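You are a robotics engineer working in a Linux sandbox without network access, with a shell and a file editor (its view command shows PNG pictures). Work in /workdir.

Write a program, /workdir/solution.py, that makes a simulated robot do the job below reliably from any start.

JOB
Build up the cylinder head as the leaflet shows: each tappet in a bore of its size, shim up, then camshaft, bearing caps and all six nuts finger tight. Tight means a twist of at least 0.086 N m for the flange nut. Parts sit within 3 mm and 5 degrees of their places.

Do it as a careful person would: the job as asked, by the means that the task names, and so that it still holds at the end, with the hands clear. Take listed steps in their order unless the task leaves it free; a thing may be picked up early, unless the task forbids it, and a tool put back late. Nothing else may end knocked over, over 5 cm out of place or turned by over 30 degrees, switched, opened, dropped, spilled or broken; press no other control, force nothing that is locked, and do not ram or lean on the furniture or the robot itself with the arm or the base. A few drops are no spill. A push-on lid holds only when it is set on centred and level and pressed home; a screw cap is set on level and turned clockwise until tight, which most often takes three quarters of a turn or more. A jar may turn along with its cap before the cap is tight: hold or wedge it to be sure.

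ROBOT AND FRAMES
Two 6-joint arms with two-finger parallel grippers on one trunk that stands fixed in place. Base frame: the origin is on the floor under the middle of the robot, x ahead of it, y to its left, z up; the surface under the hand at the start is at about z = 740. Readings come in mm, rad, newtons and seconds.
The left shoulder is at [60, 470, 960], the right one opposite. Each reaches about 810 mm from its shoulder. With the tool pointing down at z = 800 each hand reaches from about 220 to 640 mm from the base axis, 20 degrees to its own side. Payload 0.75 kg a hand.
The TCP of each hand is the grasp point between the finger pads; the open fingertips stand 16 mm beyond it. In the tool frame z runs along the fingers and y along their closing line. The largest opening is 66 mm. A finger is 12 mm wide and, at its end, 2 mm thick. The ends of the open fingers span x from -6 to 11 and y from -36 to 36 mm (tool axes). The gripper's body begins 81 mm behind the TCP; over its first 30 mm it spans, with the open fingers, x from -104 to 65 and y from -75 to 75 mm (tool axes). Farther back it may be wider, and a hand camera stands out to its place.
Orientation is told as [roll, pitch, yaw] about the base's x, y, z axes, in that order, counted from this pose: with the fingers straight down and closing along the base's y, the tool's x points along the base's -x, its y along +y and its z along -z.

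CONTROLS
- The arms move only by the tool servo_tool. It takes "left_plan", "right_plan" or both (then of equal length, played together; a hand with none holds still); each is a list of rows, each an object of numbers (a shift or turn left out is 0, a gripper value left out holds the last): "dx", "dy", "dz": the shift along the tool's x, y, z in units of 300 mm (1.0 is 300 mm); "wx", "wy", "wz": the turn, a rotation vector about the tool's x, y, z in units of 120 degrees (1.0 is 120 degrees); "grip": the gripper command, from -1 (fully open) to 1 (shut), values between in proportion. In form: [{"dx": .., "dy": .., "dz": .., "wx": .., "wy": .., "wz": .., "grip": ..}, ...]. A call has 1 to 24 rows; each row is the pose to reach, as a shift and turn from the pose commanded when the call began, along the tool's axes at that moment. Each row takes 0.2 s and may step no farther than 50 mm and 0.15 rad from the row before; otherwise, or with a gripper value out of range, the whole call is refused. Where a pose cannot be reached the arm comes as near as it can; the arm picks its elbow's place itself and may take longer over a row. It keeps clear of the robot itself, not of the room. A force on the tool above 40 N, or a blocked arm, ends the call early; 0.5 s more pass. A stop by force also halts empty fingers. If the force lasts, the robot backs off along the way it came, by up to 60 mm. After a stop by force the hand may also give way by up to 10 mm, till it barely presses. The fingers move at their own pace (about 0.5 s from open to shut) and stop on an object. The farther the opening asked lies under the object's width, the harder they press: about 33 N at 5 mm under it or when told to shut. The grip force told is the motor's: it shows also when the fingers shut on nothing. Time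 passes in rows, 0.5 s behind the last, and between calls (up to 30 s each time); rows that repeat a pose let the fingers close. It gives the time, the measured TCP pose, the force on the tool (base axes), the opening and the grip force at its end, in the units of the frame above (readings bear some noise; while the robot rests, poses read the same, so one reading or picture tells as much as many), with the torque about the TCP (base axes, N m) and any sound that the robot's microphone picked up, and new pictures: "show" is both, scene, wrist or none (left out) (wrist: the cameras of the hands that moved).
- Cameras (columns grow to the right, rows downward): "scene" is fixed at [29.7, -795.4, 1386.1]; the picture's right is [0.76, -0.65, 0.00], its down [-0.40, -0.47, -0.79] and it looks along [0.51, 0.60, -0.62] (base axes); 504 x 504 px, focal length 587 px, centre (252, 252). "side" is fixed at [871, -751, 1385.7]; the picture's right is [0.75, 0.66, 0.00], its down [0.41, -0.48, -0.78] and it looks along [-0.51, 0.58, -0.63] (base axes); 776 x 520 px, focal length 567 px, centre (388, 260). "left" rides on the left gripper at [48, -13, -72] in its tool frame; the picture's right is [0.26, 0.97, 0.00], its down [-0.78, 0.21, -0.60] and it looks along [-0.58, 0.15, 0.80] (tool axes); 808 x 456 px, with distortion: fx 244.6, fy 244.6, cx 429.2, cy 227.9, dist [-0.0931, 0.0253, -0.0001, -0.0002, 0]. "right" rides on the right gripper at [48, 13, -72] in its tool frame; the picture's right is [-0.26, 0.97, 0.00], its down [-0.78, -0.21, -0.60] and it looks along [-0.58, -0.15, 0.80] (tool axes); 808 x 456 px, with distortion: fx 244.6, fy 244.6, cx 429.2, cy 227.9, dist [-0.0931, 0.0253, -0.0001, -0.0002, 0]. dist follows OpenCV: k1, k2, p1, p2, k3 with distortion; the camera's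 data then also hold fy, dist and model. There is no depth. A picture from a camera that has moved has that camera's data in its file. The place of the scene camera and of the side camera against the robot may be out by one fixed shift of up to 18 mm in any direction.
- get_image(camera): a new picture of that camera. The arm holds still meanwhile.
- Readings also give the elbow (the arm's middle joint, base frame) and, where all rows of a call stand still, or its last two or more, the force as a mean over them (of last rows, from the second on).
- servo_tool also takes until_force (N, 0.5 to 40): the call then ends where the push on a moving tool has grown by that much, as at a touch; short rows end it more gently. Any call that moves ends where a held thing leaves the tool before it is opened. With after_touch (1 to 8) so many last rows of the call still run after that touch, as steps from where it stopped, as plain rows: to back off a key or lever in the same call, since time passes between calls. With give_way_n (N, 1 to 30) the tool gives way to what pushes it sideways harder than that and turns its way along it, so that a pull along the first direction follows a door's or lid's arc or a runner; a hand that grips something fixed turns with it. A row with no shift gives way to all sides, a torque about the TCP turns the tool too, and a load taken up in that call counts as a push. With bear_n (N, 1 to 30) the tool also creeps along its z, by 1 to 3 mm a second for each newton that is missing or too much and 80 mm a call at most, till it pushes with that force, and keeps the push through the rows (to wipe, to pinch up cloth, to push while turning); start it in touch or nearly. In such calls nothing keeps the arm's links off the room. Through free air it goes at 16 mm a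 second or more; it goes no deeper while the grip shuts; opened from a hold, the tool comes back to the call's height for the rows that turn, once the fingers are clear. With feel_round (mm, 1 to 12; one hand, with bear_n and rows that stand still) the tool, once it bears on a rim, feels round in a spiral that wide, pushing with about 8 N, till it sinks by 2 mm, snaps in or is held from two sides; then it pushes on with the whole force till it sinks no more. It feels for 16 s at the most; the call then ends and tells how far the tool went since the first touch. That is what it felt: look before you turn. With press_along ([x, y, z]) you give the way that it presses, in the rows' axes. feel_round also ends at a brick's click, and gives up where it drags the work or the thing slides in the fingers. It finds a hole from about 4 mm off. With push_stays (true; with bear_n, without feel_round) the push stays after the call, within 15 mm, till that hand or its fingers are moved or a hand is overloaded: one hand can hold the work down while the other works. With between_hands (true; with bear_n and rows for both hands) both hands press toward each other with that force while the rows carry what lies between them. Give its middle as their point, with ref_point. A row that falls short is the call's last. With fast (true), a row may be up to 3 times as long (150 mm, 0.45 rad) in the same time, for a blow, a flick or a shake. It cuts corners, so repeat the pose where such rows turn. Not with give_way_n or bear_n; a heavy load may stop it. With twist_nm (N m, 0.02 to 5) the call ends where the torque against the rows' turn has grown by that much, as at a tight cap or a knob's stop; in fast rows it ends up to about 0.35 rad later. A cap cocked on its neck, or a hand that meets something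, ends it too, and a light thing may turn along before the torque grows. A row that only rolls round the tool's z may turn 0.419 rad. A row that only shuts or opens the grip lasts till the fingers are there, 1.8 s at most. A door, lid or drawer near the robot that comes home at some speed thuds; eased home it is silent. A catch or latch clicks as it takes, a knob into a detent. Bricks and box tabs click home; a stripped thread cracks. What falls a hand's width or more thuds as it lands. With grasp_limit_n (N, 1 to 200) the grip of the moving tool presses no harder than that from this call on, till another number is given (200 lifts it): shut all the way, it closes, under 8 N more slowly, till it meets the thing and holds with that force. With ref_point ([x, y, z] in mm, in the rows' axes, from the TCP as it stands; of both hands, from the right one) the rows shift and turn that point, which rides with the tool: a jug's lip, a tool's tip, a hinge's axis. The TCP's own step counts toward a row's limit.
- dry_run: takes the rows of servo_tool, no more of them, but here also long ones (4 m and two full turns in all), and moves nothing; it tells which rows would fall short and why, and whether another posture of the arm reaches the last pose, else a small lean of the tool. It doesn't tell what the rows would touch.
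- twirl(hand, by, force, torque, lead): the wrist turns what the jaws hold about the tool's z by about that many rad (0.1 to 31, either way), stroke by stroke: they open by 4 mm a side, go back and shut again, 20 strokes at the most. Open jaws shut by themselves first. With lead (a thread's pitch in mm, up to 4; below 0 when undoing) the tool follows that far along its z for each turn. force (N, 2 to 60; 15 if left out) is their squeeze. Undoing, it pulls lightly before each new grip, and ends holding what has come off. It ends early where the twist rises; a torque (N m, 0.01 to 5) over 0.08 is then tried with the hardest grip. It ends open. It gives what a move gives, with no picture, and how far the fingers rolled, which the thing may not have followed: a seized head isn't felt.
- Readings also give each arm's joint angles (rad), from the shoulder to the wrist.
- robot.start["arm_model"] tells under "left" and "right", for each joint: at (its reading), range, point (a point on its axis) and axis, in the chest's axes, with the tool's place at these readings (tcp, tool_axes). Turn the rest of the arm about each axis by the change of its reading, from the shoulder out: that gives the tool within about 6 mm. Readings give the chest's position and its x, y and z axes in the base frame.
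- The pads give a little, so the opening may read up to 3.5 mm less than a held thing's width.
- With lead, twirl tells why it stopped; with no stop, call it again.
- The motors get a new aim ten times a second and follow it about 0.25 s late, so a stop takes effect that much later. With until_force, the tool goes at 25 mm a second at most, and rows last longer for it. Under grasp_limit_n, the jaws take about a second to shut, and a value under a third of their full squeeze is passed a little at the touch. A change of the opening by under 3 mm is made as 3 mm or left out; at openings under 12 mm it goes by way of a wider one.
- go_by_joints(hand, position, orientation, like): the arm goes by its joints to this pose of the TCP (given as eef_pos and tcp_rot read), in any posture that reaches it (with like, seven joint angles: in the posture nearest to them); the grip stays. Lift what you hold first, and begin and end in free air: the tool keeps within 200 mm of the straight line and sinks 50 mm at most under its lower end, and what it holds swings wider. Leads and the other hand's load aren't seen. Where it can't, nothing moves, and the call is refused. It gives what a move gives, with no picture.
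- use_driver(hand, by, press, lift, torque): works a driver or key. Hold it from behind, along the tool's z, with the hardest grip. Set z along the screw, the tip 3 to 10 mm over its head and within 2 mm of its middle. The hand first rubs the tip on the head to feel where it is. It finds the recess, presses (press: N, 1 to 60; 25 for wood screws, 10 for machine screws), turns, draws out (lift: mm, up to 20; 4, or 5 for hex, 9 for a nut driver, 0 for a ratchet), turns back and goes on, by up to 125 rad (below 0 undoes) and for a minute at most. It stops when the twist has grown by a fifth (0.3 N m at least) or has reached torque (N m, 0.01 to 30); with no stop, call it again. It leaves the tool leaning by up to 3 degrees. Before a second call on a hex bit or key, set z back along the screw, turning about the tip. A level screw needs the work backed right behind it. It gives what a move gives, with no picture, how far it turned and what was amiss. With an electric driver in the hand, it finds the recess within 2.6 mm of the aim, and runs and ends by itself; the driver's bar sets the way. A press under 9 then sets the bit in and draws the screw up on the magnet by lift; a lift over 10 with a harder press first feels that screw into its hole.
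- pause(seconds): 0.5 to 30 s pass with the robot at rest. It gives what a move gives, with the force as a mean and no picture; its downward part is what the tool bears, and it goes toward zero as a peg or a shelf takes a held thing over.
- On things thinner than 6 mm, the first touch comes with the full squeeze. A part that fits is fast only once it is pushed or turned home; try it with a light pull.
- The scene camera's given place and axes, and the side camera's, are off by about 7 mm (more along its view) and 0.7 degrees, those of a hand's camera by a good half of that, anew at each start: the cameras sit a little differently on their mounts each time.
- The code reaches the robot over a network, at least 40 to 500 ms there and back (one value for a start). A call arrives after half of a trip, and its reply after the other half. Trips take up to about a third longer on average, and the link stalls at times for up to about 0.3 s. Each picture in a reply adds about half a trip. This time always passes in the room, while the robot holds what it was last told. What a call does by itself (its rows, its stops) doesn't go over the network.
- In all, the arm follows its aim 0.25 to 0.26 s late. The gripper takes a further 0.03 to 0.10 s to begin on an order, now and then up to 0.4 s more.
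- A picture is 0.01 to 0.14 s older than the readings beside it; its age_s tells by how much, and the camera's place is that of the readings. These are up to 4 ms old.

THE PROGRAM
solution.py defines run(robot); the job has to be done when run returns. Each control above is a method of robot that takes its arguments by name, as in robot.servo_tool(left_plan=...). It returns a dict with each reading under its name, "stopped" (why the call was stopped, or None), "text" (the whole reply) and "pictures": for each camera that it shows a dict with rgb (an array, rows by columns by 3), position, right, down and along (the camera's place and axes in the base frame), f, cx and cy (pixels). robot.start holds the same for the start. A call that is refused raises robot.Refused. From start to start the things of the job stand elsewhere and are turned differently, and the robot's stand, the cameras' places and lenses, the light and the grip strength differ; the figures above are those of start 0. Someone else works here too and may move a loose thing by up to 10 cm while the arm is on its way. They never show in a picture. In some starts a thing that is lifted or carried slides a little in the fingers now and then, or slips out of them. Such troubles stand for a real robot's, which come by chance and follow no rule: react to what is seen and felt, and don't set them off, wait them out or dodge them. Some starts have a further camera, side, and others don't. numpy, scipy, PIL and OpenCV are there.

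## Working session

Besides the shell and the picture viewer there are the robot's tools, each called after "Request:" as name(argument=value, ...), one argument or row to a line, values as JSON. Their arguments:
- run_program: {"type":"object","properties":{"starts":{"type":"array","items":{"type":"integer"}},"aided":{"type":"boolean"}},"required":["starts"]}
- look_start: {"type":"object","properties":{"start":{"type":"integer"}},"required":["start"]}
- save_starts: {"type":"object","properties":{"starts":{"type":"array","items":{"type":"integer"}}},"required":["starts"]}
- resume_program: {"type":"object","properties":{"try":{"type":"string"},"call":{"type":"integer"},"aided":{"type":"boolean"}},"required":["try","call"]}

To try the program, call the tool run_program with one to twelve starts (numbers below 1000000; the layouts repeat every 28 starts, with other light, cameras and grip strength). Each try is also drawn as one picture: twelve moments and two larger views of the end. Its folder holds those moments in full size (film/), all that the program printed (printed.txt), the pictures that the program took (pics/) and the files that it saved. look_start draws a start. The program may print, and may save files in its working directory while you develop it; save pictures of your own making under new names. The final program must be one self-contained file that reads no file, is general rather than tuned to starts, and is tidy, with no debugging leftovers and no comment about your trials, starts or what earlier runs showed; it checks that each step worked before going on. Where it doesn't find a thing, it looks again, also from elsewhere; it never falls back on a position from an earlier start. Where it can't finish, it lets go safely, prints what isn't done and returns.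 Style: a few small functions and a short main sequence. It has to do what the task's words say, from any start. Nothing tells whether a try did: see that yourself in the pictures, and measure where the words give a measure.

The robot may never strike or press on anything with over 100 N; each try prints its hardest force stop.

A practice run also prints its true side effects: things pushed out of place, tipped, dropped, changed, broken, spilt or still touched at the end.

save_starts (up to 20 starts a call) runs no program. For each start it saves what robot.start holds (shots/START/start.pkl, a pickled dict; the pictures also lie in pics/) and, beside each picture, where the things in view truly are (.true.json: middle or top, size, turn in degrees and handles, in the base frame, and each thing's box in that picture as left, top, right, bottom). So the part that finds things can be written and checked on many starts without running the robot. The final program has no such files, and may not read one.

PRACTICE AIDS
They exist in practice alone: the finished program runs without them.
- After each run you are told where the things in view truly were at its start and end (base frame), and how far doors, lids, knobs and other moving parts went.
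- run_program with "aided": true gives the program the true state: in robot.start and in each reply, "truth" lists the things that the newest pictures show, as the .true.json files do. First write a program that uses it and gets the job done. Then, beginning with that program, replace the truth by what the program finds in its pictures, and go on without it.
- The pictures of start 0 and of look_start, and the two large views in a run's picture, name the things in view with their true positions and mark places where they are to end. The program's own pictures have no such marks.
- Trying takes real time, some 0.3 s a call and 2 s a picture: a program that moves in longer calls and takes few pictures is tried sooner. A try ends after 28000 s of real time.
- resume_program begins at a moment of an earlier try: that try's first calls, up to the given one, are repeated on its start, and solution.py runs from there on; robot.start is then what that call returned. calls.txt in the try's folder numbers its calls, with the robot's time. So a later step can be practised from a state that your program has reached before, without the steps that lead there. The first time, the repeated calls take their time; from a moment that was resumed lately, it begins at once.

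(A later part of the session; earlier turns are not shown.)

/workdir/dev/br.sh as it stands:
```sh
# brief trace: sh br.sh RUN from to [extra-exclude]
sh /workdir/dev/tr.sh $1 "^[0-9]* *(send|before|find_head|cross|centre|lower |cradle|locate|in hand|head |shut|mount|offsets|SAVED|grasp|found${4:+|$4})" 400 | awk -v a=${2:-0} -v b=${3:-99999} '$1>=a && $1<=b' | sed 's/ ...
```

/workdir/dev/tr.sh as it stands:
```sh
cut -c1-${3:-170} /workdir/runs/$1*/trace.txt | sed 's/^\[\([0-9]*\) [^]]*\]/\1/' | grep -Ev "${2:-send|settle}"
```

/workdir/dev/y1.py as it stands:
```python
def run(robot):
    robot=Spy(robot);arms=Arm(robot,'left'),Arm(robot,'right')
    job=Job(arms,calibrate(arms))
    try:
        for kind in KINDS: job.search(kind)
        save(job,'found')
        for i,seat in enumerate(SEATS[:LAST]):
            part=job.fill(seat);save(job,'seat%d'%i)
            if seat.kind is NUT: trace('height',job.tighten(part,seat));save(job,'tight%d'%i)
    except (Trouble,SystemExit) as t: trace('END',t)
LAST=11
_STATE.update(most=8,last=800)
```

```bash
cd /workdir; sh dev/br.sh 023_start24 0 9999 "STOP|lowered" | cut -c1-100; sh dev/tr.sh 023_start24 "send" | grep -E "fine|height" | cut -c1-80; echo;  sh dev/br.sh 023_start16 0 9999 "STOP|lowered" | cut -c1-100;
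```

```text
49 PLAN large tappet [403.9 134.6 740.7] right 1.87 tilt 40
53 LOST large tappet [403.9 134.6 740.7] T[384, 159, 757] 0
53 TROUBLE the large tappet is not where it was
57 PLAN large tappet [387.1 160.5 741.9] right 2.09 tilt 45
87 inspect (46, 0.96) [-0.3 -0.2 -0 -1.3 -0.6 -0.7] T[450, -226, 811] 0
87 PLAN large tappet [389.5 203.7 741.7] left 1.85 tilt 40
122 inspect (68, 0.91) [0.3 0.1 0.1 -0.6 0.1 -0.2] T[450, -134, 811] 0
122 PLAN large tappet [451 216.2 740.8] left 1.23 tilt 20
157 inspect (70, 0.97) [-0.6 0.3 -159.1 0.1 0.1 0.2] T[450, -42, 811] 0
157 PLAN small tappet [465 147.2 740.3] left 2.3 tilt -15
188 PLAN small tappet [419.2 -34.7 812.3] right 1.09 tilt -5
223 inspect (65, 0.9) [1.1 -0.1 164.5 -0.5 -0.2 -0.7] T[450, -278, 811] 0
223 PLAN small tappet [526.7 159.5 739.8] left 2.32 tilt 20
254 PLAN small tappet [421.3 -34.9 812.5] right 1.09 tilt -5
286 inspect (68, 0.94) [0.3 -0.4 173.9 -0.7 0.3 -0.9] T[450, -186, 811] 0
286 PLAN small tappet [511.7 227.5 740] left 2.32 tilt 20
317 PLAN small tappet [420.8 -34.8 812.3] right 1.12 tilt 15
351 inspect (69, 0.96) [0 -0.6 0 0.1 -0.2 -0] T[450, -94, 811] 0
351 PLAN camshaft [283.4 -172.6 778.8] right 1.46 tilt 0
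369 TROUBLE the camshaft has slid in the fingers
370 PLAN camshaft [281.8 -168.3 813.7] right 1.46 tilt 0
413 inspect (141, 0.61) [3.7 0.2 -0 -0.4 0 0.5] T[450, -142, 842] 7
413 PLAN bearing cap [516.1 -388.4 743.9] right 1.24 tilt 0
430 !! stopped the held thing left the tool
430 TROUBLE the held thing left the tool
431 LOST bearing cap [517.6 -388.8 780.4] T[511, -389, 754] 0
436 PLAN bearing cap [513.8 -388.2 743.4] right 1.24 tilt 0
473 inspect (49, 0.84) [0.1 0.6 -0.2 -0.8 0.7 0] T[451, -251, 853] 0
473 PLAN bearing cap [511 -445.5 743.7] right 1.25 tilt 0
515 inspect (62, 0.9) [0.3 -0.1 0.4 0.7 -0.3 0.5] T[450, -161, 853] 0
515 PLAN bearing cap [505.4 -503 744.1] right 1.31 tilt 0
553 inspect (64, 0.93) [-0.5 -0 -0.1 0.1 -0.4 1.7] T[450, -68, 853] 0
553 PLAN flange nut [439.5 -379.3 741.2] right 1.04 tilt -5
593 inspect (60, 1.0) [-0.2 1.5 -2.3 -0.1 -0.1 7.4] T[473, -252, 876] 0
593 strokes cost 0.0
593 TIGHTEN right 0 0.0 32.39 7.37
633 fine 30 [12.2, 12.2, 12.2, 12.2]
637 fine 31 [12.2, 12.2, 12.2, 12.2]
641 fine 32 [12.2, 12.2, 12.2, 12.2]
645 fine 33 [12.2, 12.2, 12.2, 12.2]
649 fine 34 [12.2, 12.2, 12.2, 12.2]
653 fine 35 [12.2, 12.2, 12.2, 12.2]
655 fine 36 [12.2, 13]
658 inspect (30, 1.0) [0 0.1 -17.4 -0.6 0.1 -0.8] T[473, -252, 868] 0
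658 height -0.83
633 fine 30 [12.2, 12.2, 12.2, 12.2]
637 fine 31 [12.2, 12.2, 12.2, 12.2]
641 fine 32 [12.2, 12.2, 12.2, 12.2]
645 fine 33 [12.2, 12.2, 12.2, 12.2]
649 fine 34 [12.2, 12.2, 12.2, 12.2]
653 fine 35 [12.2, 12.2, 12.2, 12.2]
655 fine 36 [12.2, 13.0]
658 height -0.83

47 PLAN large tappet [417.8 124 744.1] right 2.03 tilt 40
85 inspect (44, 0.94) [0.2 0 -0 -0.4 0.3 -0.3] T[550, -176, 811] 0
85 PLAN large tappet [454.6 210.3 743.3] left 2.73 tilt 50
117 inspect (61, 0.85) [-0.4 -0 0.1 0.3 -0.1 0] T[550, -84, 811] 0
117 PLAN large tappet [395.2 190.5 743.8] left 1.47 tilt -30
149 inspect (72, 1.0) [-0.2 0.4 0 -0.3 -0 -0.5] T[550, 8, 811] 0
149 PLAN small tappet [476 143.4 743.3] left 2.74 tilt 20
181 PLAN small tappet [518.8 13 813] right 1.5 tilt -30
219 inspect (68, 0.78) [-34.1 8.7 159.5 2.8 -0.9 10.3] T[549, -231, 822] 23
219 PLAN small tappet [552.2 -227.5 806.8] right 1.08 tilt -5
254 inspect (65, 0.9) [0.1 -0.4 164.4 -0.5 0.4 -1] T[550, -228, 811] 0
254 PLAN small tappet [537.7 162.4 741.2] left 2.8 tilt 20
285 PLAN small tappet [518.7 13.5 813.1] right 1.53 tilt -30
322 inspect (72, 1.0) [-1.5 -0.6 154.2 0.7 -0.1 -0.7] T[550, -136, 811] 0
322 PLAN small tappet [514.2 230.2 742.3] left 2.81 tilt 20
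357 PLAN small tappet [518.6 13.1 813.3] right 1.57 tilt -30
389 inspect (72, 1.0) [0 -0.2 0.1 0.4 -0.2 -0.7] T[550, -44, 811] 0
389 PLAN camshaft [394.1 -136.5 779.8] right 1.3 tilt 0
456 TROUBLE the camshaft would not go down
457 PLAN camshaft [550.6 -113 859.9] right 1.32 tilt 0
471 inspect (122, 0.64) [-0.4 0.1 -0.1 0.3 -0.1 0.2] T[550, -91, 842] 1
471 PLAN bearing cap [533.4 -386.5 742] right 1.26 tilt 10
508 inspect (52, 0.78) [0.3 0.1 0.3 -0.6 0.1 0.9] T[550, -202, 853] 0
508 PLAN bearing cap [545 -442.9 742.6] right 1.35 tilt 10
547 inspect (60, 0.87) [0.5 0.4 0.1 0.3 -0.2 0.2] T[550, -110, 853] 0
547 PLAN bearing cap [556.8 -499 742.7] right 2.53 tilt 45
587 inspect (47, 0.71) [0.3 0 -0.2 -0.3 -0.7 0.6] T[550, -18, 853] 0
587 PLAN flange nut [456.7 -402.5 741.2] right 1.1 tilt 20
630 inspect (60, 1.0) [0.4 0.3 -0.7 0.4 -0.3 7.4] T[573, -202, 876] 0
630 strokes cost 0.13
630 TIGHTEN right 10 45.0 15.55 7.43
670 fine 30 [12.3, 12.3, 12.3, 12.3]
674 fine 31 [12.3, 12.3, 12.3, 12.3]
678 fine 32 [12.3, 12.3, 12.3, 12.3]
682 fine 33 [12.3, 12.3, 12.3, 12.3]
686 fine 34 [12.3, 12.3, 12.3, 12.3]
690 fine 35 [12.3, 12.3, 12.3, 12.6]
692 fine 36 [12.7, 14]
695 inspect (29, 0.97) [0.2 0.2 -3.9 -1 0.4 -0.7] T[573, -202, 868] 0
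695 height -0.7
```

```bash
cd /workdir; sh dev/tr.sh 023_start7 "zzz" 140 | awk '$1>=417 && $1<=470' | grep -v "send.* 2 at" | cut -c1-130 | head -60
```

```text
417   centre [-0 0.3 -5.1]
418   lower [-0.2 0.4 2.6] push 0.0 0
419   lower [0.7 -0.9 0.1] push 0.0 0
420 locate (124, 0.62) [-1.3 -0.1 -0 0.2 0.1 -0.7]
420 grasp error [-2.9 0 -0.1 1.1 -0.8 0.6] TRUE [365.0, 62.0, 780.0] yaw -89.0 tilt 0 off [ 1.6 -0.4 -1.1]
421     send left 3 at [360.6 63.4 787] e [-4 -7 -11 7 2 -3] w 39.9 F [-2.2, 5.9, -0.1] 
421 shut 39.9 39.14
422 !! stopped stopped in row 7 (left hand): the arm was blocked; the commanded pose is now the measured one
422     send left 7 at [358.5 66.9 790.8] e [-0 -140 -26 12 19 10] w 39.9 F [-0.4, -0.6, -5.5] stopped in row 7 (left hand): the 
422 TROUBLE stopped in row 7 (left hand): the arm was blocked; the commanded pose is now the measured one
424     send left 7 at [352.9 75.5 816] e [-1 -52 -19 -2 13 5] w 39.9 F [0.0, 0.4, -14.2] 
425 PLAN camshaft [354.4 59.7 804.4] left 1.21 tilt 0
425 STOP seat [501.4 37.6 842] lean 0.0 hand 20.0
425   cross left 940 [494.5 59.7 887.7]
426     send left 11 at [351.2 77.7 944.2] e [-0 -74 -18 12 4 -1] w 39.9 F [0.9, -1.9, -12.9] 
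427     send left 6 at [498.6 59.6 950.6] e [3 -27 -25 3 -9 1] w 39.9 F [-8.7, 10.3, -11.0] 
428     send left 7 at [500.4 56.9 897.2] e [-1 -32 1 11 -15 -4] w 39.9 F [1.4, -0.8, -5.6] 
429 in hand (139, 0.64) [0.3 3.3 0.1 -0.8 0.6 -0.4] w 39.9
429 head (67, 0.82) [-0.6 -0 0.4 1.1 0 0.6]
430     send left 7 at [499.9 57.3 882.3] e [-2 -27 -21 17 -1 -2] w 39.9 F [-8.2, 11.0, -9.1] 
431 in hand (138, 0.64) [0.2 3.3 0.1 -0.9 0.6 -0.4] w 39.9
431 head (62, 0.69) [-0.4 -0.2 0.3 0.8 0.2 0.7]
431   centre [-5.5 2.6 -16.5]
432   centre [-2 1.5 -15.7]
433   centre [-1.1 0.1 -15.3]
434 in hand (138, 0.63) [-0.2 3.4 0.1 -0.9 0.6 -0.5] w 39.9
434 head (90, 0.78) [-0.2 0 0.1 0.5 -0.3 0.4]
434   centre [-0.5 -0 -15.7]
435   centre [-1.1 1.4 -15.9]
436   centre [-0.7 1 -15.3]
437   centre [0.2 0.1 -13.4]
438   lower [0.2 -0.8 26.7] push 0.0 0
439   lower [-0.2 -0.3 24.9] push 0.0 0
440   lower [0.9 0.7 23] push 0.0 0
441   lower [-0.3 -0.3 22.7] push 1.73 0
442   lower [0.1 0.4 20.9] push 0.87 0
443   lower [2.6 -1.9 29.2] push 11.22 0
444   lower [1.1 0.2 25.8] push 5.61 1
445   lower [0 -1 25.7] push 5.92 2
446   lower [-0.9 2.6 20.8] push 2.96 3
447   lower [-1.3 2.5 16.9] push 1.48 3
448   lower [-0.5 1.5 18.8] push 5.4 3
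449   lower [-1.3 -0.4 19.7] push 6.67 4
450   lower [0.4 -0 21] push 8.38 5
451   lower [0.2 1 20.6] push 8.35 6
452   lower [-0.3 0.1 20.8] push 8.99 7
453   lower [1.1 0.9 20.8] push 9.36 8
454   lower [-0.3 0.2 20.9] push 9.9 9
455   lower [0.1 -1.1 22.4] push 11.78 10
456   lower [1.4 -0.9 23.9] push 13.68 11
457   lower [0.2 -0.4 23.6] push 13.8 12
458   lower [1.3 0.4 24] push 14.5 13
459   lower [-0.3 -1 23.6] push 14.59 14
460   lower [0 -1.2 24.1] push 15.42 15
461   lower [1.7 0.8 24.1] push 15.87 16
462   lower [0.6 -0.4 24.1] push 16.27 17
463   lower [2 -2.3 28.3] push 20.87 18
464   lower [-2.2 0.4 17.5] push 10.44 19
465   lower [-1.4 -0.6 18.8] push 12.12 20
466 in hand (121, 0.59) [-0.3 3.3 0.1 -0.8 0.6 -0.5] w 39.9
```

```bash
cd /workdir && wc -l src/*.py dev/y1.py && cat src/1_geometry.py src/2_shapes.py
```

```text
   89 src/1_geometry.py
  275 src/2_shapes.py
  163 src/3_vision.py
  278 src/4_arm.py
   91 src/5_parts.py
  129 src/6_plan.py
  341 src/7_job.py
   12 dev/y1.py
 1378 total
"""Builds up the cylinder head: tappets, camshaft, bearing caps and nuts.

The hand cameras match the edges of simple models of the parts. The bolted head
serves as a gauge by which both arms learn the errors of their joints.
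Lengths are in mm and angles in rad; a pose is a 4 x 4 matrix.
"""
import itertools
from collections import namedtuple

import cv2
import numpy as np
from scipy.spatial.transform import Rotation

X, Y, Z = np.eye(3)
DEG = np.pi / 180
DOWN = np.diag([-1.0, 1.0, -1.0, 1.0])


class Trouble(Exception):
    """A step that did not work."""


# ---------------------------------------------------------------- geometry

def length(v):
    return np.linalg.norm(v, axis=-1)


def unit(v):
    return v / (length(v)[..., None] + 1e-12)


def pose(rotation, position):
    result = np.eye(4)
    result[:3, :3], result[:3, 3] = rotation, position
    return result


def shift(vector):
    return pose(np.eye(3), vector)


def turn(vector):
    return pose(cv2.Rodrigues(np.array(vector, float))[0], 0)


def from_six(six):
    return shift(six[3:]) @ turn(six[:3])


def to_six(frame):
    return np.r_[Rotation.from_matrix(frame[:3, :3]).as_rotvec(), frame[:3, 3]]


def inverse(frame):
    return pose(frame[:3, :3].T, -frame[:3, :3].T @ frame[:3, 3])


def carried(frame, points):
    """Where the points lie that ride with a frame, or with each of many frames."""
    origin = frame[:3, 3] if frame.ndim == 2 else frame[:, None, :3, 3]
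    return np.asarray(points, float) @ np.swapaxes(frame[..., :3, :3], -1, -2) + origin


def apart(one, other):
    """By what angle and how far two poses differ."""
    return length(to_six(inverse(one) @ other).reshape(2, 3))


def heading(frame):
    return np.arctan2(frame[1, 0], frame[0, 0])


def lean(frame):
    return np.arccos(np.clip(frame[..., 2, 2], -1, 1))


def upright(position, yaw=0.0):
    return shift(position) @ turn(yaw * Z)


def raised(frame, height):
    return shift(height * Z) @ frame


def pointing(azimuth, tilt, skew=0.0):
    """Tool axes with the fingers down, then swung out towards the azimuth by the tilt."""
    return turn(azimuth * Z) @ turn(skew * X) @ turn(-tilt * Y) @ DOWN


# ---------------------------------------------------------------- models

def brightness(rgb):
    return rgb @ np.float32([0.45, 0.45, 0.1])


def whiteness(rgb):
    """Measured by ratios, so that steel shows the same edges whatever it mirrors."""
    return 60 * np.log(rgb.min(2) + 20)


def warmth(rgb):
    return rgb[..., 0] - 0.6 * rgb[..., 2]


def shade(rgb):
    return 16 * np.sqrt(rgb.max(2))


def woodiness(rgb):
    return 2 * np.clip(rgb[..., :2].min(2) - rgb[..., 2], 16, 50)


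def not_black(rgb):
    return np.minimum(rgb.max(2), 130)


class Shape:
    """The edges that a thing shows in a picture, and the solids that it is made of.

    An edge sample holds: point, tangent, way into its face, the face's normal, and
    whether that face is brighter (1), darker (-1) or either (0) than what lies beyond.
    """

    def __init__(self, colour=brightness):
        self.colour = colour
        self.edges, self.outlines, self.blocks, self.rods, self.pits = [], [], [], [], []
        self.low, self.high = np.full(3, np.inf), np.full(3, -np.inf)

    def line(self, start, end, inward, normal, sign, count):
        start, end = np.array(start, float), np.array(end, float)
        for part in (np.arange(count) + 0.5) / count:
            self.edges.append(np.r_[start + part * (end - start), unit(end - start), inward, normal, sign])

    def ring(self, centre, radius, sign, count, axis=Z):
        first = np.cross(Y, axis)
        for angle in np.arange(count) * 2 * np.pi / count:
            out = first * np.cos(angle) + np.cross(axis, first) * np.sin(angle)
            self.edges.append(np.r_[centre + radius * out, np.cross(axis, out), -out, axis, sign])

    def groove(self, low, high, radius, count):
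        for angle in np.arange(count) * 2 * np.pi / count:
            out, along = turn(angle * Z)[:3, :2].T
            for height, inward in ((low, Z), (high, -Z)):
                self.edges.append(np.r_[radius * out + height * Z, along, inward, unit(out - 0.15 * Z), -1])

    def box(self, corner, opposite):
        low, high = np.minimum(corner, opposite), np.maximum(corner, opposite)
        self.blocks.append((np.r_[np.eye(3), -np.eye(3)], np.r_[high, -low]))
        self.low, self.high = np.minimum(self.low, low), np.maximum(self.high, high)

    def rod(self, start, end, radius, sign=0, counts=None):
        """A cylinder; counts tells how many samples its sides and its two ends get."""
        start, end = np.array(start, float), np.array(end, float)
        self.rods.append((start, end, radius))
        girth = radius * (1 - unit(end - start))
        self.low, self.high = np.minimum(self.low, start - girth), np.maximum(self.high, end + girth)
        if counts:
            self.outlines.append((start, end, radius, sign, counts))

    @property
    def middle(self):
        return (self.low + self.high) / 2

    def skin(self):
        """Points on the box that encloses the thing."""
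        ticks = [np.linspace(low, high, 2 + int((high - low) / 20)) for low, high in zip(self.low, self.high)]
        return np.array(list(itertools.product(*ticks)))

    def samples(self, eye):
        rows = [np.reshape(self.edges, (-1, 13))]
        for start, end, radius, sign, counts in self.outlines:
            axis = unit(end - start)
            along = (eye - start) @ axis
            across = eye - start - along * axis
            front = unit(across)
            side = np.cross(axis, front)
            limit = np.arccos(min(radius / (length(across) + 1e-6), 1))
            parts = (np.arange(counts[0])[:, None] + 0.5) / max(counts[0], 1)
            for way in (-1, 1):
                out = front * np.cos(limit) + way * side * np.sin(limit)
                rows.append(np.c_[start + parts * (end - start) + radius * out,
                                  np.tile(np.r_[axis, -out, front, sign], (counts[0], 1))])
            for centre, count, inward in ((start, counts[1], axis), (end, counts[2], -axis)):
                parts = (2 * np.arange(count)[:, None] + 1) / max(count, 1) - 1
                facing = (eye - centre) @ inward < 0
                angles = np.pi + parts * (np.pi - limit) if facing else parts * limit
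                out = front * np.cos(angles) + side * np.sin(angles)
                rows.append(np.c_[centre + radius * out, np.cross(axis, out), -out if facing else 0 * out + inward,
                                  np.tile(np.r_[unit(eye - centre), sign], (count, 1))])
        return np.vstack(rows)

    def hides(self, points, eye, margin=-0.3):
        """Which points the solids hide from the eye."""
        rays = eye - points + 1e-9
        hidden, sunk = np.zeros((2, len(points)), bool)
        for centre, radius in self.pits:
            rise = (centre[2] - points[:, 2]) / rays[:, 2]
            inside = (length((points - centre)[:, :2]) < radius + 0.1) & (rise > 1e-4)
            hidden |= inside & (length((points + rise[:, None] * rays - centre)[:, :2]) > radius - 1)
            sunk |= inside
        for index, (normals, limits) in enumerate(self.blocks):
            speed = rays @ normals.T
            cross = (limits + margin - points @ normals.T) / speed
            enter, leave = np.where(speed < 0, cross, 0).max(1), np.where(speed > 0, cross, 1).min(1)
            hidden |= (leave > np.maximum(enter, 0)) & ~(sunk & (index == 0))
        for start, end, radius in self.rods:
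            axis = unit(end - start)
            along, speed = (points - start) @ axis, rays @ axis
            ends = np.array([-margin - along, length(end - start) + margin - along]) / speed
            enter, leave = np.maximum(ends.min(0), 0), np.minimum(ends.max(0), 1)
            off, drift = points - start - along[:, None] * axis, rays - speed[:, None] * axis
            nearest = np.clip(-(off * drift).sum(1) / ((drift ** 2).sum(1) + 1e-9), enter, leave)
            hidden |= (leave > enter) & (length(off + nearest[:, None] * drift) < radius + margin)
        return hidden

    def distance(self, points):
        """How far each point lies from the solids."""
        gaps = [length(np.maximum(points @ normals.T - limits, 0)) for normals, limits in self.blocks]
        for start, end, radius in self.rods:
            axis = unit(end - start)
            along = (points - start) @ axis
            across = length(points - start - along[..., None] * axis) - radius
            gaps.append(np.hypot(np.maximum(across, 0), np.maximum(np.maximum(-along, along - length(end - start)), 0)))
        return np.min(gaps, axis=0)


BENCH, TRAY_FLOOR, PLATE, DECK = 740.0, 744.0, 751.0, 814.0
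SADDLES, STUD_SIDE, BORE_SIDE = (-92.0, 0.0, 92.0), 23.0, 26.1
SADDLE_TOP, STUD_TOP, BORE_DEPTH = 28.9, 61.3, 15.3
FINGERTIP = 16.8


def head_shape():
    """Origin in the middle of the deck, x towards the sprocket end."""
    shape = Shape()
    shape.box([-146.3, -59.6, BENCH - DECK], [146.3, 59.6, 0])
    for way in (-1, 1):
        shape.line([way * 146.3, -50, 0], [way * 146.3, 50, 0], -way * X, Z, 1, 20)
        shape.line([-146.3, way * 59.6, 4.3], [146.3, way * 59.6, 4.3], -way * Y, Z, 1, 40)
        shape.box([-146.3, way * 52.6, 0], [146.3, way * 59.6, 4.3])
        for along in (-119.1, -101.1, 101.1, 119.1):
            shape.ring(np.array([along, way * 74, -58.7]), 4.9, 1, 6)
    for saddle in SADDLES:
        for along, radius in ((saddle + BORE_SIDE, 17.0), (saddle - BORE_SIDE, 14.55)):
            shape.ring(along * X, radius, -1, 32)
            shape.ring(along * X - BORE_DEPTH * Z, 8.4, -1, 16)
            shape.pits.append((along * X, radius))
        shape.box([saddle - 8, -31.7, 0], [saddle + 8, 31.7, SADDLE_TOP - 12.2])
        for way in (-1, 1):
            face, end, top = saddle + way * 7.75, way * 31.7, SADDLE_TOP
            shape.box([saddle - 8, way * 9.8, 0], [saddle + 8, end, top])
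            shape.rod([saddle, way * STUD_SIDE, top], [saddle, way * STUD_SIDE, STUD_TOP], 3.65, -1, (8, 4, 6))
            shape.line([face, -31.7, 0], [face, 31.7, 0], Z, way * X, -1, 12)
            shape.line([saddle - 7, end, 0], [saddle + 7, end, 0], Z, way * Y, -1, 4)
            shape.line([saddle - 7, end, top], [saddle + 7, end, top], -Z, way * Y, -1, 4)
            shape.line([saddle - 7, way * 12.2, top], [saddle + 7, way * 12.2, top], way * Y, Z, 1, 4)
            for side in (-1, 1):
                shape.line([face, side * 12.2, top], [face, side * 31.7, top], -Z, way * X, -1, 5)
                shape.line([face, side * 31.7, 0], [face, side * 31.7, top], -side * Y, way * X, 0, 5)
    return shape


def finger_shape(opening):
    """Both fingers in the tool frame; each is a wedge that widens away from its tip."""
    shape = Shape(not_black)
    shape.low, shape.high = np.array([-30, -80, -90]), np.array([30, 80, FINGERTIP])
    for way in (-1, 1):
        inner = opening / 2 + 0.15
        tip = np.array([0, way * inner, FINGERTIP])
        far, near = np.array([-0.36, way * 0.099, -1]), np.array([0.21, way * 0.412, -1])
        shape.line(tip + 7.1 * X, tip - 0.8 * X, -Z, -Z, -1, 8)
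        shape.line(tip - 1.53 * X + far, tip - 1.53 * X + 50 * far, X, X - Z, -1, 24)
        corner = tip + [7.8, way * 2.88, 0]
        shape.line(corner + near, corner + 33 * near, -X, -X - Z, -1, 24)
        normals = unit(np.array([Z, [1, 0, 0.21], [-1, 0, 0.36], [0, -way, -0.099], [0, way, 0.412]]))
        shape.blocks.append((normals, (normals * [tip, corner, tip - 1.53 * X, tip, corner]).sum(1)))
    return shape


def tappet_shape(radius):
    shape = Shape(whiteness)
    shape.rod(0 * Z, 27 * Z, radius)
    shape.ring(27 * Z, radius - 0.4, 1, 30)
    shape.ring(27 * Z, radius - 2.62, -1, 42)
    shape.groove(12, 15, radius, 30)
    return shape


def cap_shape():
    shape = Shape(whiteness)
    shape.box([-7.9, -31.85, 0], [7.9, 31.85, 20])
    for way in (-1, 1):
        shape.line([way * 7.9, -31, 20], [way * 7.9, 31, 20], -way * X, Z, 1, 20)
        shape.line([-7, way * 31.85, 20], [7, way * 31.85, 20], -way * Y, Z, 1, 8)
        shape.ring(np.array([0, way * STUD_SIDE, 20]), 4.45, -1, 16)
    return shape


def nut_shape():
    shape = Shape(warmth)
    shape.rod(0 * Z, 12 * Z, 6.6)
    shape.ring(12 * Z, 4.08, -1, 30)
    for side in range(6):
        out, along = turn(side * 60 * DEG * Z)[:3, :2].T
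        shape.line(6.66 * out - 3.2 * along + 12 * Z, 6.66 * out + 3.2 * along + 12 * Z, -out, Z, 1, 5)
    return shape


def camshaft_shape():
    """Origin in the middle journal, x towards the sprocket, the outer lobes' noses up."""
    shape = Shape(shade)
    shape.rod(-133.3 * X, 173.7 * X, 12, 0, (40, 0, 0))
    lobes = [saddle + way * BORE_SIDE for saddle in SADDLES for way in (-1, 1)]
    for lobe, roll in zip(lobes, (0, 120, 120, -120, -120, 0)):
        nose = turn(roll * DEG * X)[:3, 2]
        for out, radius, count in ((0, 15.9, 10), (9, 11.2, 8), (17.3, 6.2, 6)):
            shape.rod((lobe - 6) * X + out * nose, (lobe + 6) * X + out * nose, radius, -1, (3, count, count))
        for way in (-1, 1):
            shape.ring((lobe + 6 * way) * X, 12, 1, 20, way * X)
    for collar in (81, 103):
        shape.rod((collar - 1.5) * X, (collar + 1.5) * X, 15.5)
    return with_sprocket(shape)


def with_sprocket(shape):
    shape.rod(157.7 * X, 167 * X, 28, -1, (2, 20, 20))
    return shape


def cradle_shape():
    """Origin in the middle of the plate's top."""
    shape = Shape(woodiness)
    shape.box([-114.5, -27.5, BENCH - PLATE], [114.5, 27.5, 0])
    for way in (-1, 1):
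        shape.line([-114, way * 27.5, 0], [114, way * 27.5, 0], -way * Y, Z, 1, 30)
        shape.line([way * 114.5, -27, 0], [way * 114.5, 27, 0], -way * X, Z, 1, 16)
    for post in (-92, 46):
        shape.box([post - 5.5, -25, 0], [post + 5.5, 25, 30])
    return shape


def slab_shape(corner, opposite):
    shape = Shape()
    shape.box(corner, opposite)
    return shape


def gripper_points(closed, opening):
    """Points on the skin of the hand, with the fingers anywhere between the two openings."""
    points = []
    for back in (0, 2, 5, 9, 14, 20, 26, 33, 40, 47, 54, 61, 70, 80):
        thin = -1.5 - 0.36 * min(back, 60), 7.8 + 0.21 * min(back, 60) + 8 * (48 < back < 70)
        wide = np.linspace(closed / 2 + 0.1 * back, opening / 2 + 2.3 + 0.41 * min(back, 48), 2 + (back > 5))
        points += itertools.product(np.linspace(*thin, 3 + back // 30), [*wide, *-wide], [FINGERTIP - back])
    points += itertools.product((-22, 25), np.linspace(-77, 77, 11), (-81, -100))
    points += itertools.product((-30, 30), (-35, 35), (-130, -165, -200))
    bumps = (47, -80), (57, -70), (66, -80), (57, -90), (35, -80), (-50, -112), (-75, -102), (-104, -90), (-124, -125)
    return np.array(points + [(x, y, z) for x, z in bumps for y in (-24, -8, 8, 24)])


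HEAD, CRADLE, SPROCKET = head_shape(), cradle_shape(), with_sprocket(Shape(shade))
BEAM, LEAFLET = slab_shape([-150, -650, BENCH], [205, 650, 915]), slab_shape([-220, -60, 0], [260, 0, 310])
```

```bash
cd /workdir && cat src/3_vision.py
```

```text
# ---------------------------------------------------------------- vision

STANDING, SEATED = [0.004, 0.004, 0.2, 8, 8, 2], [0.03, 0.03, 0.1, 3, 3, 5]
LOOSE, IN_HAND = [0.1, 0.1, 0.1, 6, 6, 6], [0.02, 0.04, 0.02, 2, 0.7, 2]


class View:
    """A picture with its camera's pose and the things (shape, pose) that may block its sight."""

    def __init__(self, picture, camera, blinds=()):
        self.rgb, self.camera, self.blinds = picture["rgb"], camera, list(blinds)
        self.focal = np.array([picture["f"], picture.get("fy", picture["f"])])
        self.centre = np.array([picture["cx"], picture["cy"]]) - 0.5
        self.lens = picture.get("dist", np.zeros(5))
        self.size = np.array(self.rgb.shape[1::-1])
        self.cache = {}

    def pixels(self, points):
        """Where points of the base frame appear; far outside if they are out of sight."""
        local = carried(inverse(self.camera), points)
        flat = local[..., :2] / np.maximum(local[..., 2:], 1)
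        square = (flat ** 2).sum(-1, keepdims=True)
        flat = flat * (1 + square * (self.lens[0] + square * self.lens[1]))
        return np.where((local[..., 2:] > 15) & (square < 4.4), flat * self.focal + self.centre, -99)

    def grey(self, colour):
        if colour not in self.cache:
            self.cache[colour] = cv2.GaussianBlur(colour(self.rgb.astype(np.float32)), (0, 0), 0.6)
        return self.cache[colour]

    def slopes(self, colour, blur):
        """The way in which the picture gets brighter, with strong edges all counted alike."""
        if (colour, blur) not in self.cache:
            grey = cv2.GaussianBlur(self.grey(colour), (0, 0), blur)
            slopes = np.dstack([cv2.Sobel(grey, -1, 1, 0), cv2.Sobel(grey, -1, 0, 1)]) * (blur / 3.2)
            slopes /= length(slopes)[..., None] + 25
            self.cache[colour, blur] = np.pad(slopes[1:-1, 1:-1], ((1, 1), (1, 1), (0, 0)))
        return self.cache[colour, blur]

    def shows(self, points, own=None):
        """Which points are in the picture and not behind anything but their own shape."""
        pixels = self.pixels(points)
        seen = ((pixels > 3) & (pixels < self.size - 4)).all(1)
        for shape, frame in self.blinds:
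            local = carried(inverse(frame), np.r_[points[seen], self.camera[None, :3, 3]])
            if shape is not own and np.all((local.max(0) > shape.low) & (local.min(0) < shape.high)):
                seen[seen] = ~shape.hides(local[:-1], local[-1], 0.5)
        return seen

    def edges(self, shape, frame, blind=True):
        """The visible samples: points, pixels, the way to the brighter side, and whether that is known."""
        eye = carried(inverse(frame), self.camera[:3, 3])
        rows = shape.samples(eye)
        rows = rows[(unit(eye - rows[:, :3]) * rows[:, 9:12]).sum(1) > 0.08]
        if shape.colour is not not_black:
            rows = rows[~shape.hides(rows[:, :3], eye)]
        if blind:
            rows = rows[self.shows(carried(frame, rows[:, :3]), shape)]
        pixels, along, inward = (self.pixels(carried(frame, rows[:, :3] + 0.1 * step))
                                 for step in (0, rows[:, 3:6], rows[:, 6:9]))
        normals = unit((along - pixels)[:, ::-1] * [-1, 1])
        flipped = ((inward - pixels) * normals).sum(1) * np.where(rows[:, 12] < 0, -1, 1) < 0
        return rows[:, :3], pixels, np.where(flipped[:, None], -normals, normals), rows[:, 12] != 0


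def seek(grey, pixels, normals, signed, reach):
    """How far along its normal each sample's edge lies in the picture, and how strong it is."""
    steps = np.arange(-reach - 1, reach + 1.01, 0.5)
    profile = 0
    for aside in (-1, 0, 1):
        spots = (pixels + aside * normals[:, ::-1] * [-1, 1])[:, None] + steps[:, None] * normals[:, None]
        profile += cv2.remap(grey, spots.astype(np.float32), None, cv2.INTER_LINEAR, borderMode=cv2.BORDER_REPLICATE) / 3
    rise = profile[:, 2:] - profile[:, :-2]
    rise = np.where(signed[:, None], rise, np.abs(rise))
    before, middle, after, steps = rise[:, :-2], rise[:, 1:-1], rise[:, 2:], steps[2:-2]
    peaks = (middle >= after) & (middle > before) & (middle > 4)
    merit = peaks * np.sqrt(np.abs(middle)) * np.exp(-0.7 * (steps / reach) ** 2)
    top = np.arange(len(pixels)), merit.argmax(1)
    bend = np.minimum(before[top] - 2 * middle[top] + after[top], -1e-6)
    return steps[top[1]] + np.clip((before[top] - after[top]) / bend, -1, 1) / 4, middle[top] * peaks[top]


class Match(namedtuple("Match", "count share frame")):
    """How many of a shape's visible samples, and what share of them, lie on edges in this pose."""

    @property
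    def score(self):
        return self.count * self.share


def best(matches):
    return max(matches, key=lambda match: match.score)


def fit(sights, guess, spread, reaches=(6, 4, 3, 2, 2), pivot=np.eye(4)):
    """Moves a pose till the edges lie on those of the pictures; sights are pairs (view, shape).

    spread tells how far it may turn about and shift along the pivot's axes, which ride with the shape.
    """
    start, drift, stiffness = guess @ pivot, np.zeros(6), np.diag(0.5 / np.square(spread))
    for reach in reaches:
        frames = start @ [from_six(drift + way) for way in np.eye(7, 6, -1) * 1e-4] @ inverse(pivot)
        rows = []
        for view, shape in sights:
            points, pixels, normals, signed = view.edges(shape, frames[0])
            if len(points) < 8:
                return Match(0, 0.0, guess)
            rates = ((view.pixels(carried(frames[1:], points)) - pixels) * normals).sum(2) * 1e4
            rows.append(np.r_[seek(view.grey(shape.colour), pixels, normals, signed, reach), rates])
        (gaps, strength), rates = np.split(np.hstack(rows), [2])
        step = np.zeros(6)
        for _ in range(6):
            trusted = rates * np.minimum(strength / 20, 1) / (1 + ((gaps - step @ rates) * 4 / reach) ** 2)
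            step = np.linalg.solve(trusted @ rates.T + stiffness, trusted @ gaps - stiffness @ drift)
        drift = drift + step
    found = (strength > 6) & (np.abs(gaps - step @ rates) < 1)
    return Match(found.sum(), found.mean(), start @ from_six(drift) @ inverse(pivot))


def sweep(view, shape, frames, span, step, spread, tries):
    """Shifts these poses over a level grid and fits the shape where it matches best; the best comes first."""
    ticks = np.arange(-span, span + 0.1, step)
    grid = np.stack(np.meshgrid(ticks, ticks, [0]), -1)[:, :, 0]
    pitch = step * view.focal[0] / length(frames[0][:3, 3] - view.camera[:3, 3])
    slopes, merits = view.slopes(shape.colour, round(np.clip(0.6 * pitch, 1, 3), 1)), []
    for frame in frames:
        points, _, normals, signed = view.edges(shape, frame, blind=False)
        chosen = np.flatnonzero(signed)[::1 + signed.sum() // 64]
        merit = np.zeros(grid.shape[:2])
        for point, normal in zip(carried(frame, points[chosen]), normals[chosen]):
            rise = cv2.remap(slopes, view.pixels(point + grid).astype(np.float32), None, cv2.INTER_LINEAR) @ normal
            merit += rise * np.abs(rise) / len(chosen)
        merits.append(merit)
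    merit, which = np.max(merits, axis=0), np.argmax(merits, axis=0)
    peaks = np.argwhere((merit >= cv2.dilate(merit, np.ones((5, 5)))) & (merit > 0))
    peaks = sorted(map(tuple, peaks), key=lambda peak: -merit[peak])[:tries]
    reaches = (int(1.5 * pitch) + 3, 4, 3, 2, 2)
    guesses = [shift(grid[peak]) @ frames[which[peak]] for peak in peaks] or frames[:1]
    matches = [fit([(view, shape)], guess, spread, reaches, pose(guess[:3, :3].T, shape.middle)) for guess in guesses]
    return sorted(matches, key=lambda match: -match.score)


def refind(view, shape, guesses, spread):
    """Finds a thing close to one of these poses; it counts as tipped only if that matches clearly better."""
    pivot = pose(guesses[0][:3, :3].T, shape.middle)
    plain = best([fit([(view, shape)], guess, spread, pivot=pivot) for guess in guesses]
                 + sweep(view, shape, guesses, 9, 1.5, spread, 2))
    if plain.share > 0.85:
        return plain
    tips = [turn(tilt * DEG * turn(way * DEG * Z)[:3, 0]) for tilt in (0, 10, 20, 30) for way in range(0, 360, 30)]
    tipped = sweep(view, shape, guesses[0] @ pivot @ tips[11:] @ inverse(pivot), 12, 1.5, LOOSE, 4)[0]
    return tipped if tipped.score > 1.25 * plain.score else plain


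def find_in_hand(view, shape, guess, pivot):
    """Finds a part that may have slid between the pads, or turned about their closing line (the pivot's y)."""
    plain = fit([(view, shape)], guess, IN_HAND, (8, 5, 3, 2, 2), pivot)
    turns = [turn(angle * DEG * Y) for angle in range(-48, 49, 4)]
    rough = sweep(view, shape, guess @ pivot @ turns @ inverse(pivot), 10.5, 1.5, LOOSE, 4)[0]
    slip = from_six(to_six(inverse(guess @ pivot) @ rough.frame @ pivot) * [0, 1, 0, 1, 0, 1])
    slid = fit([(view, shape)], guess @ pivot @ slip @ inverse(pivot), IN_HAND, pivot=pivot)
    return slid if slid.score > 1.15 * plain.score else plain
```

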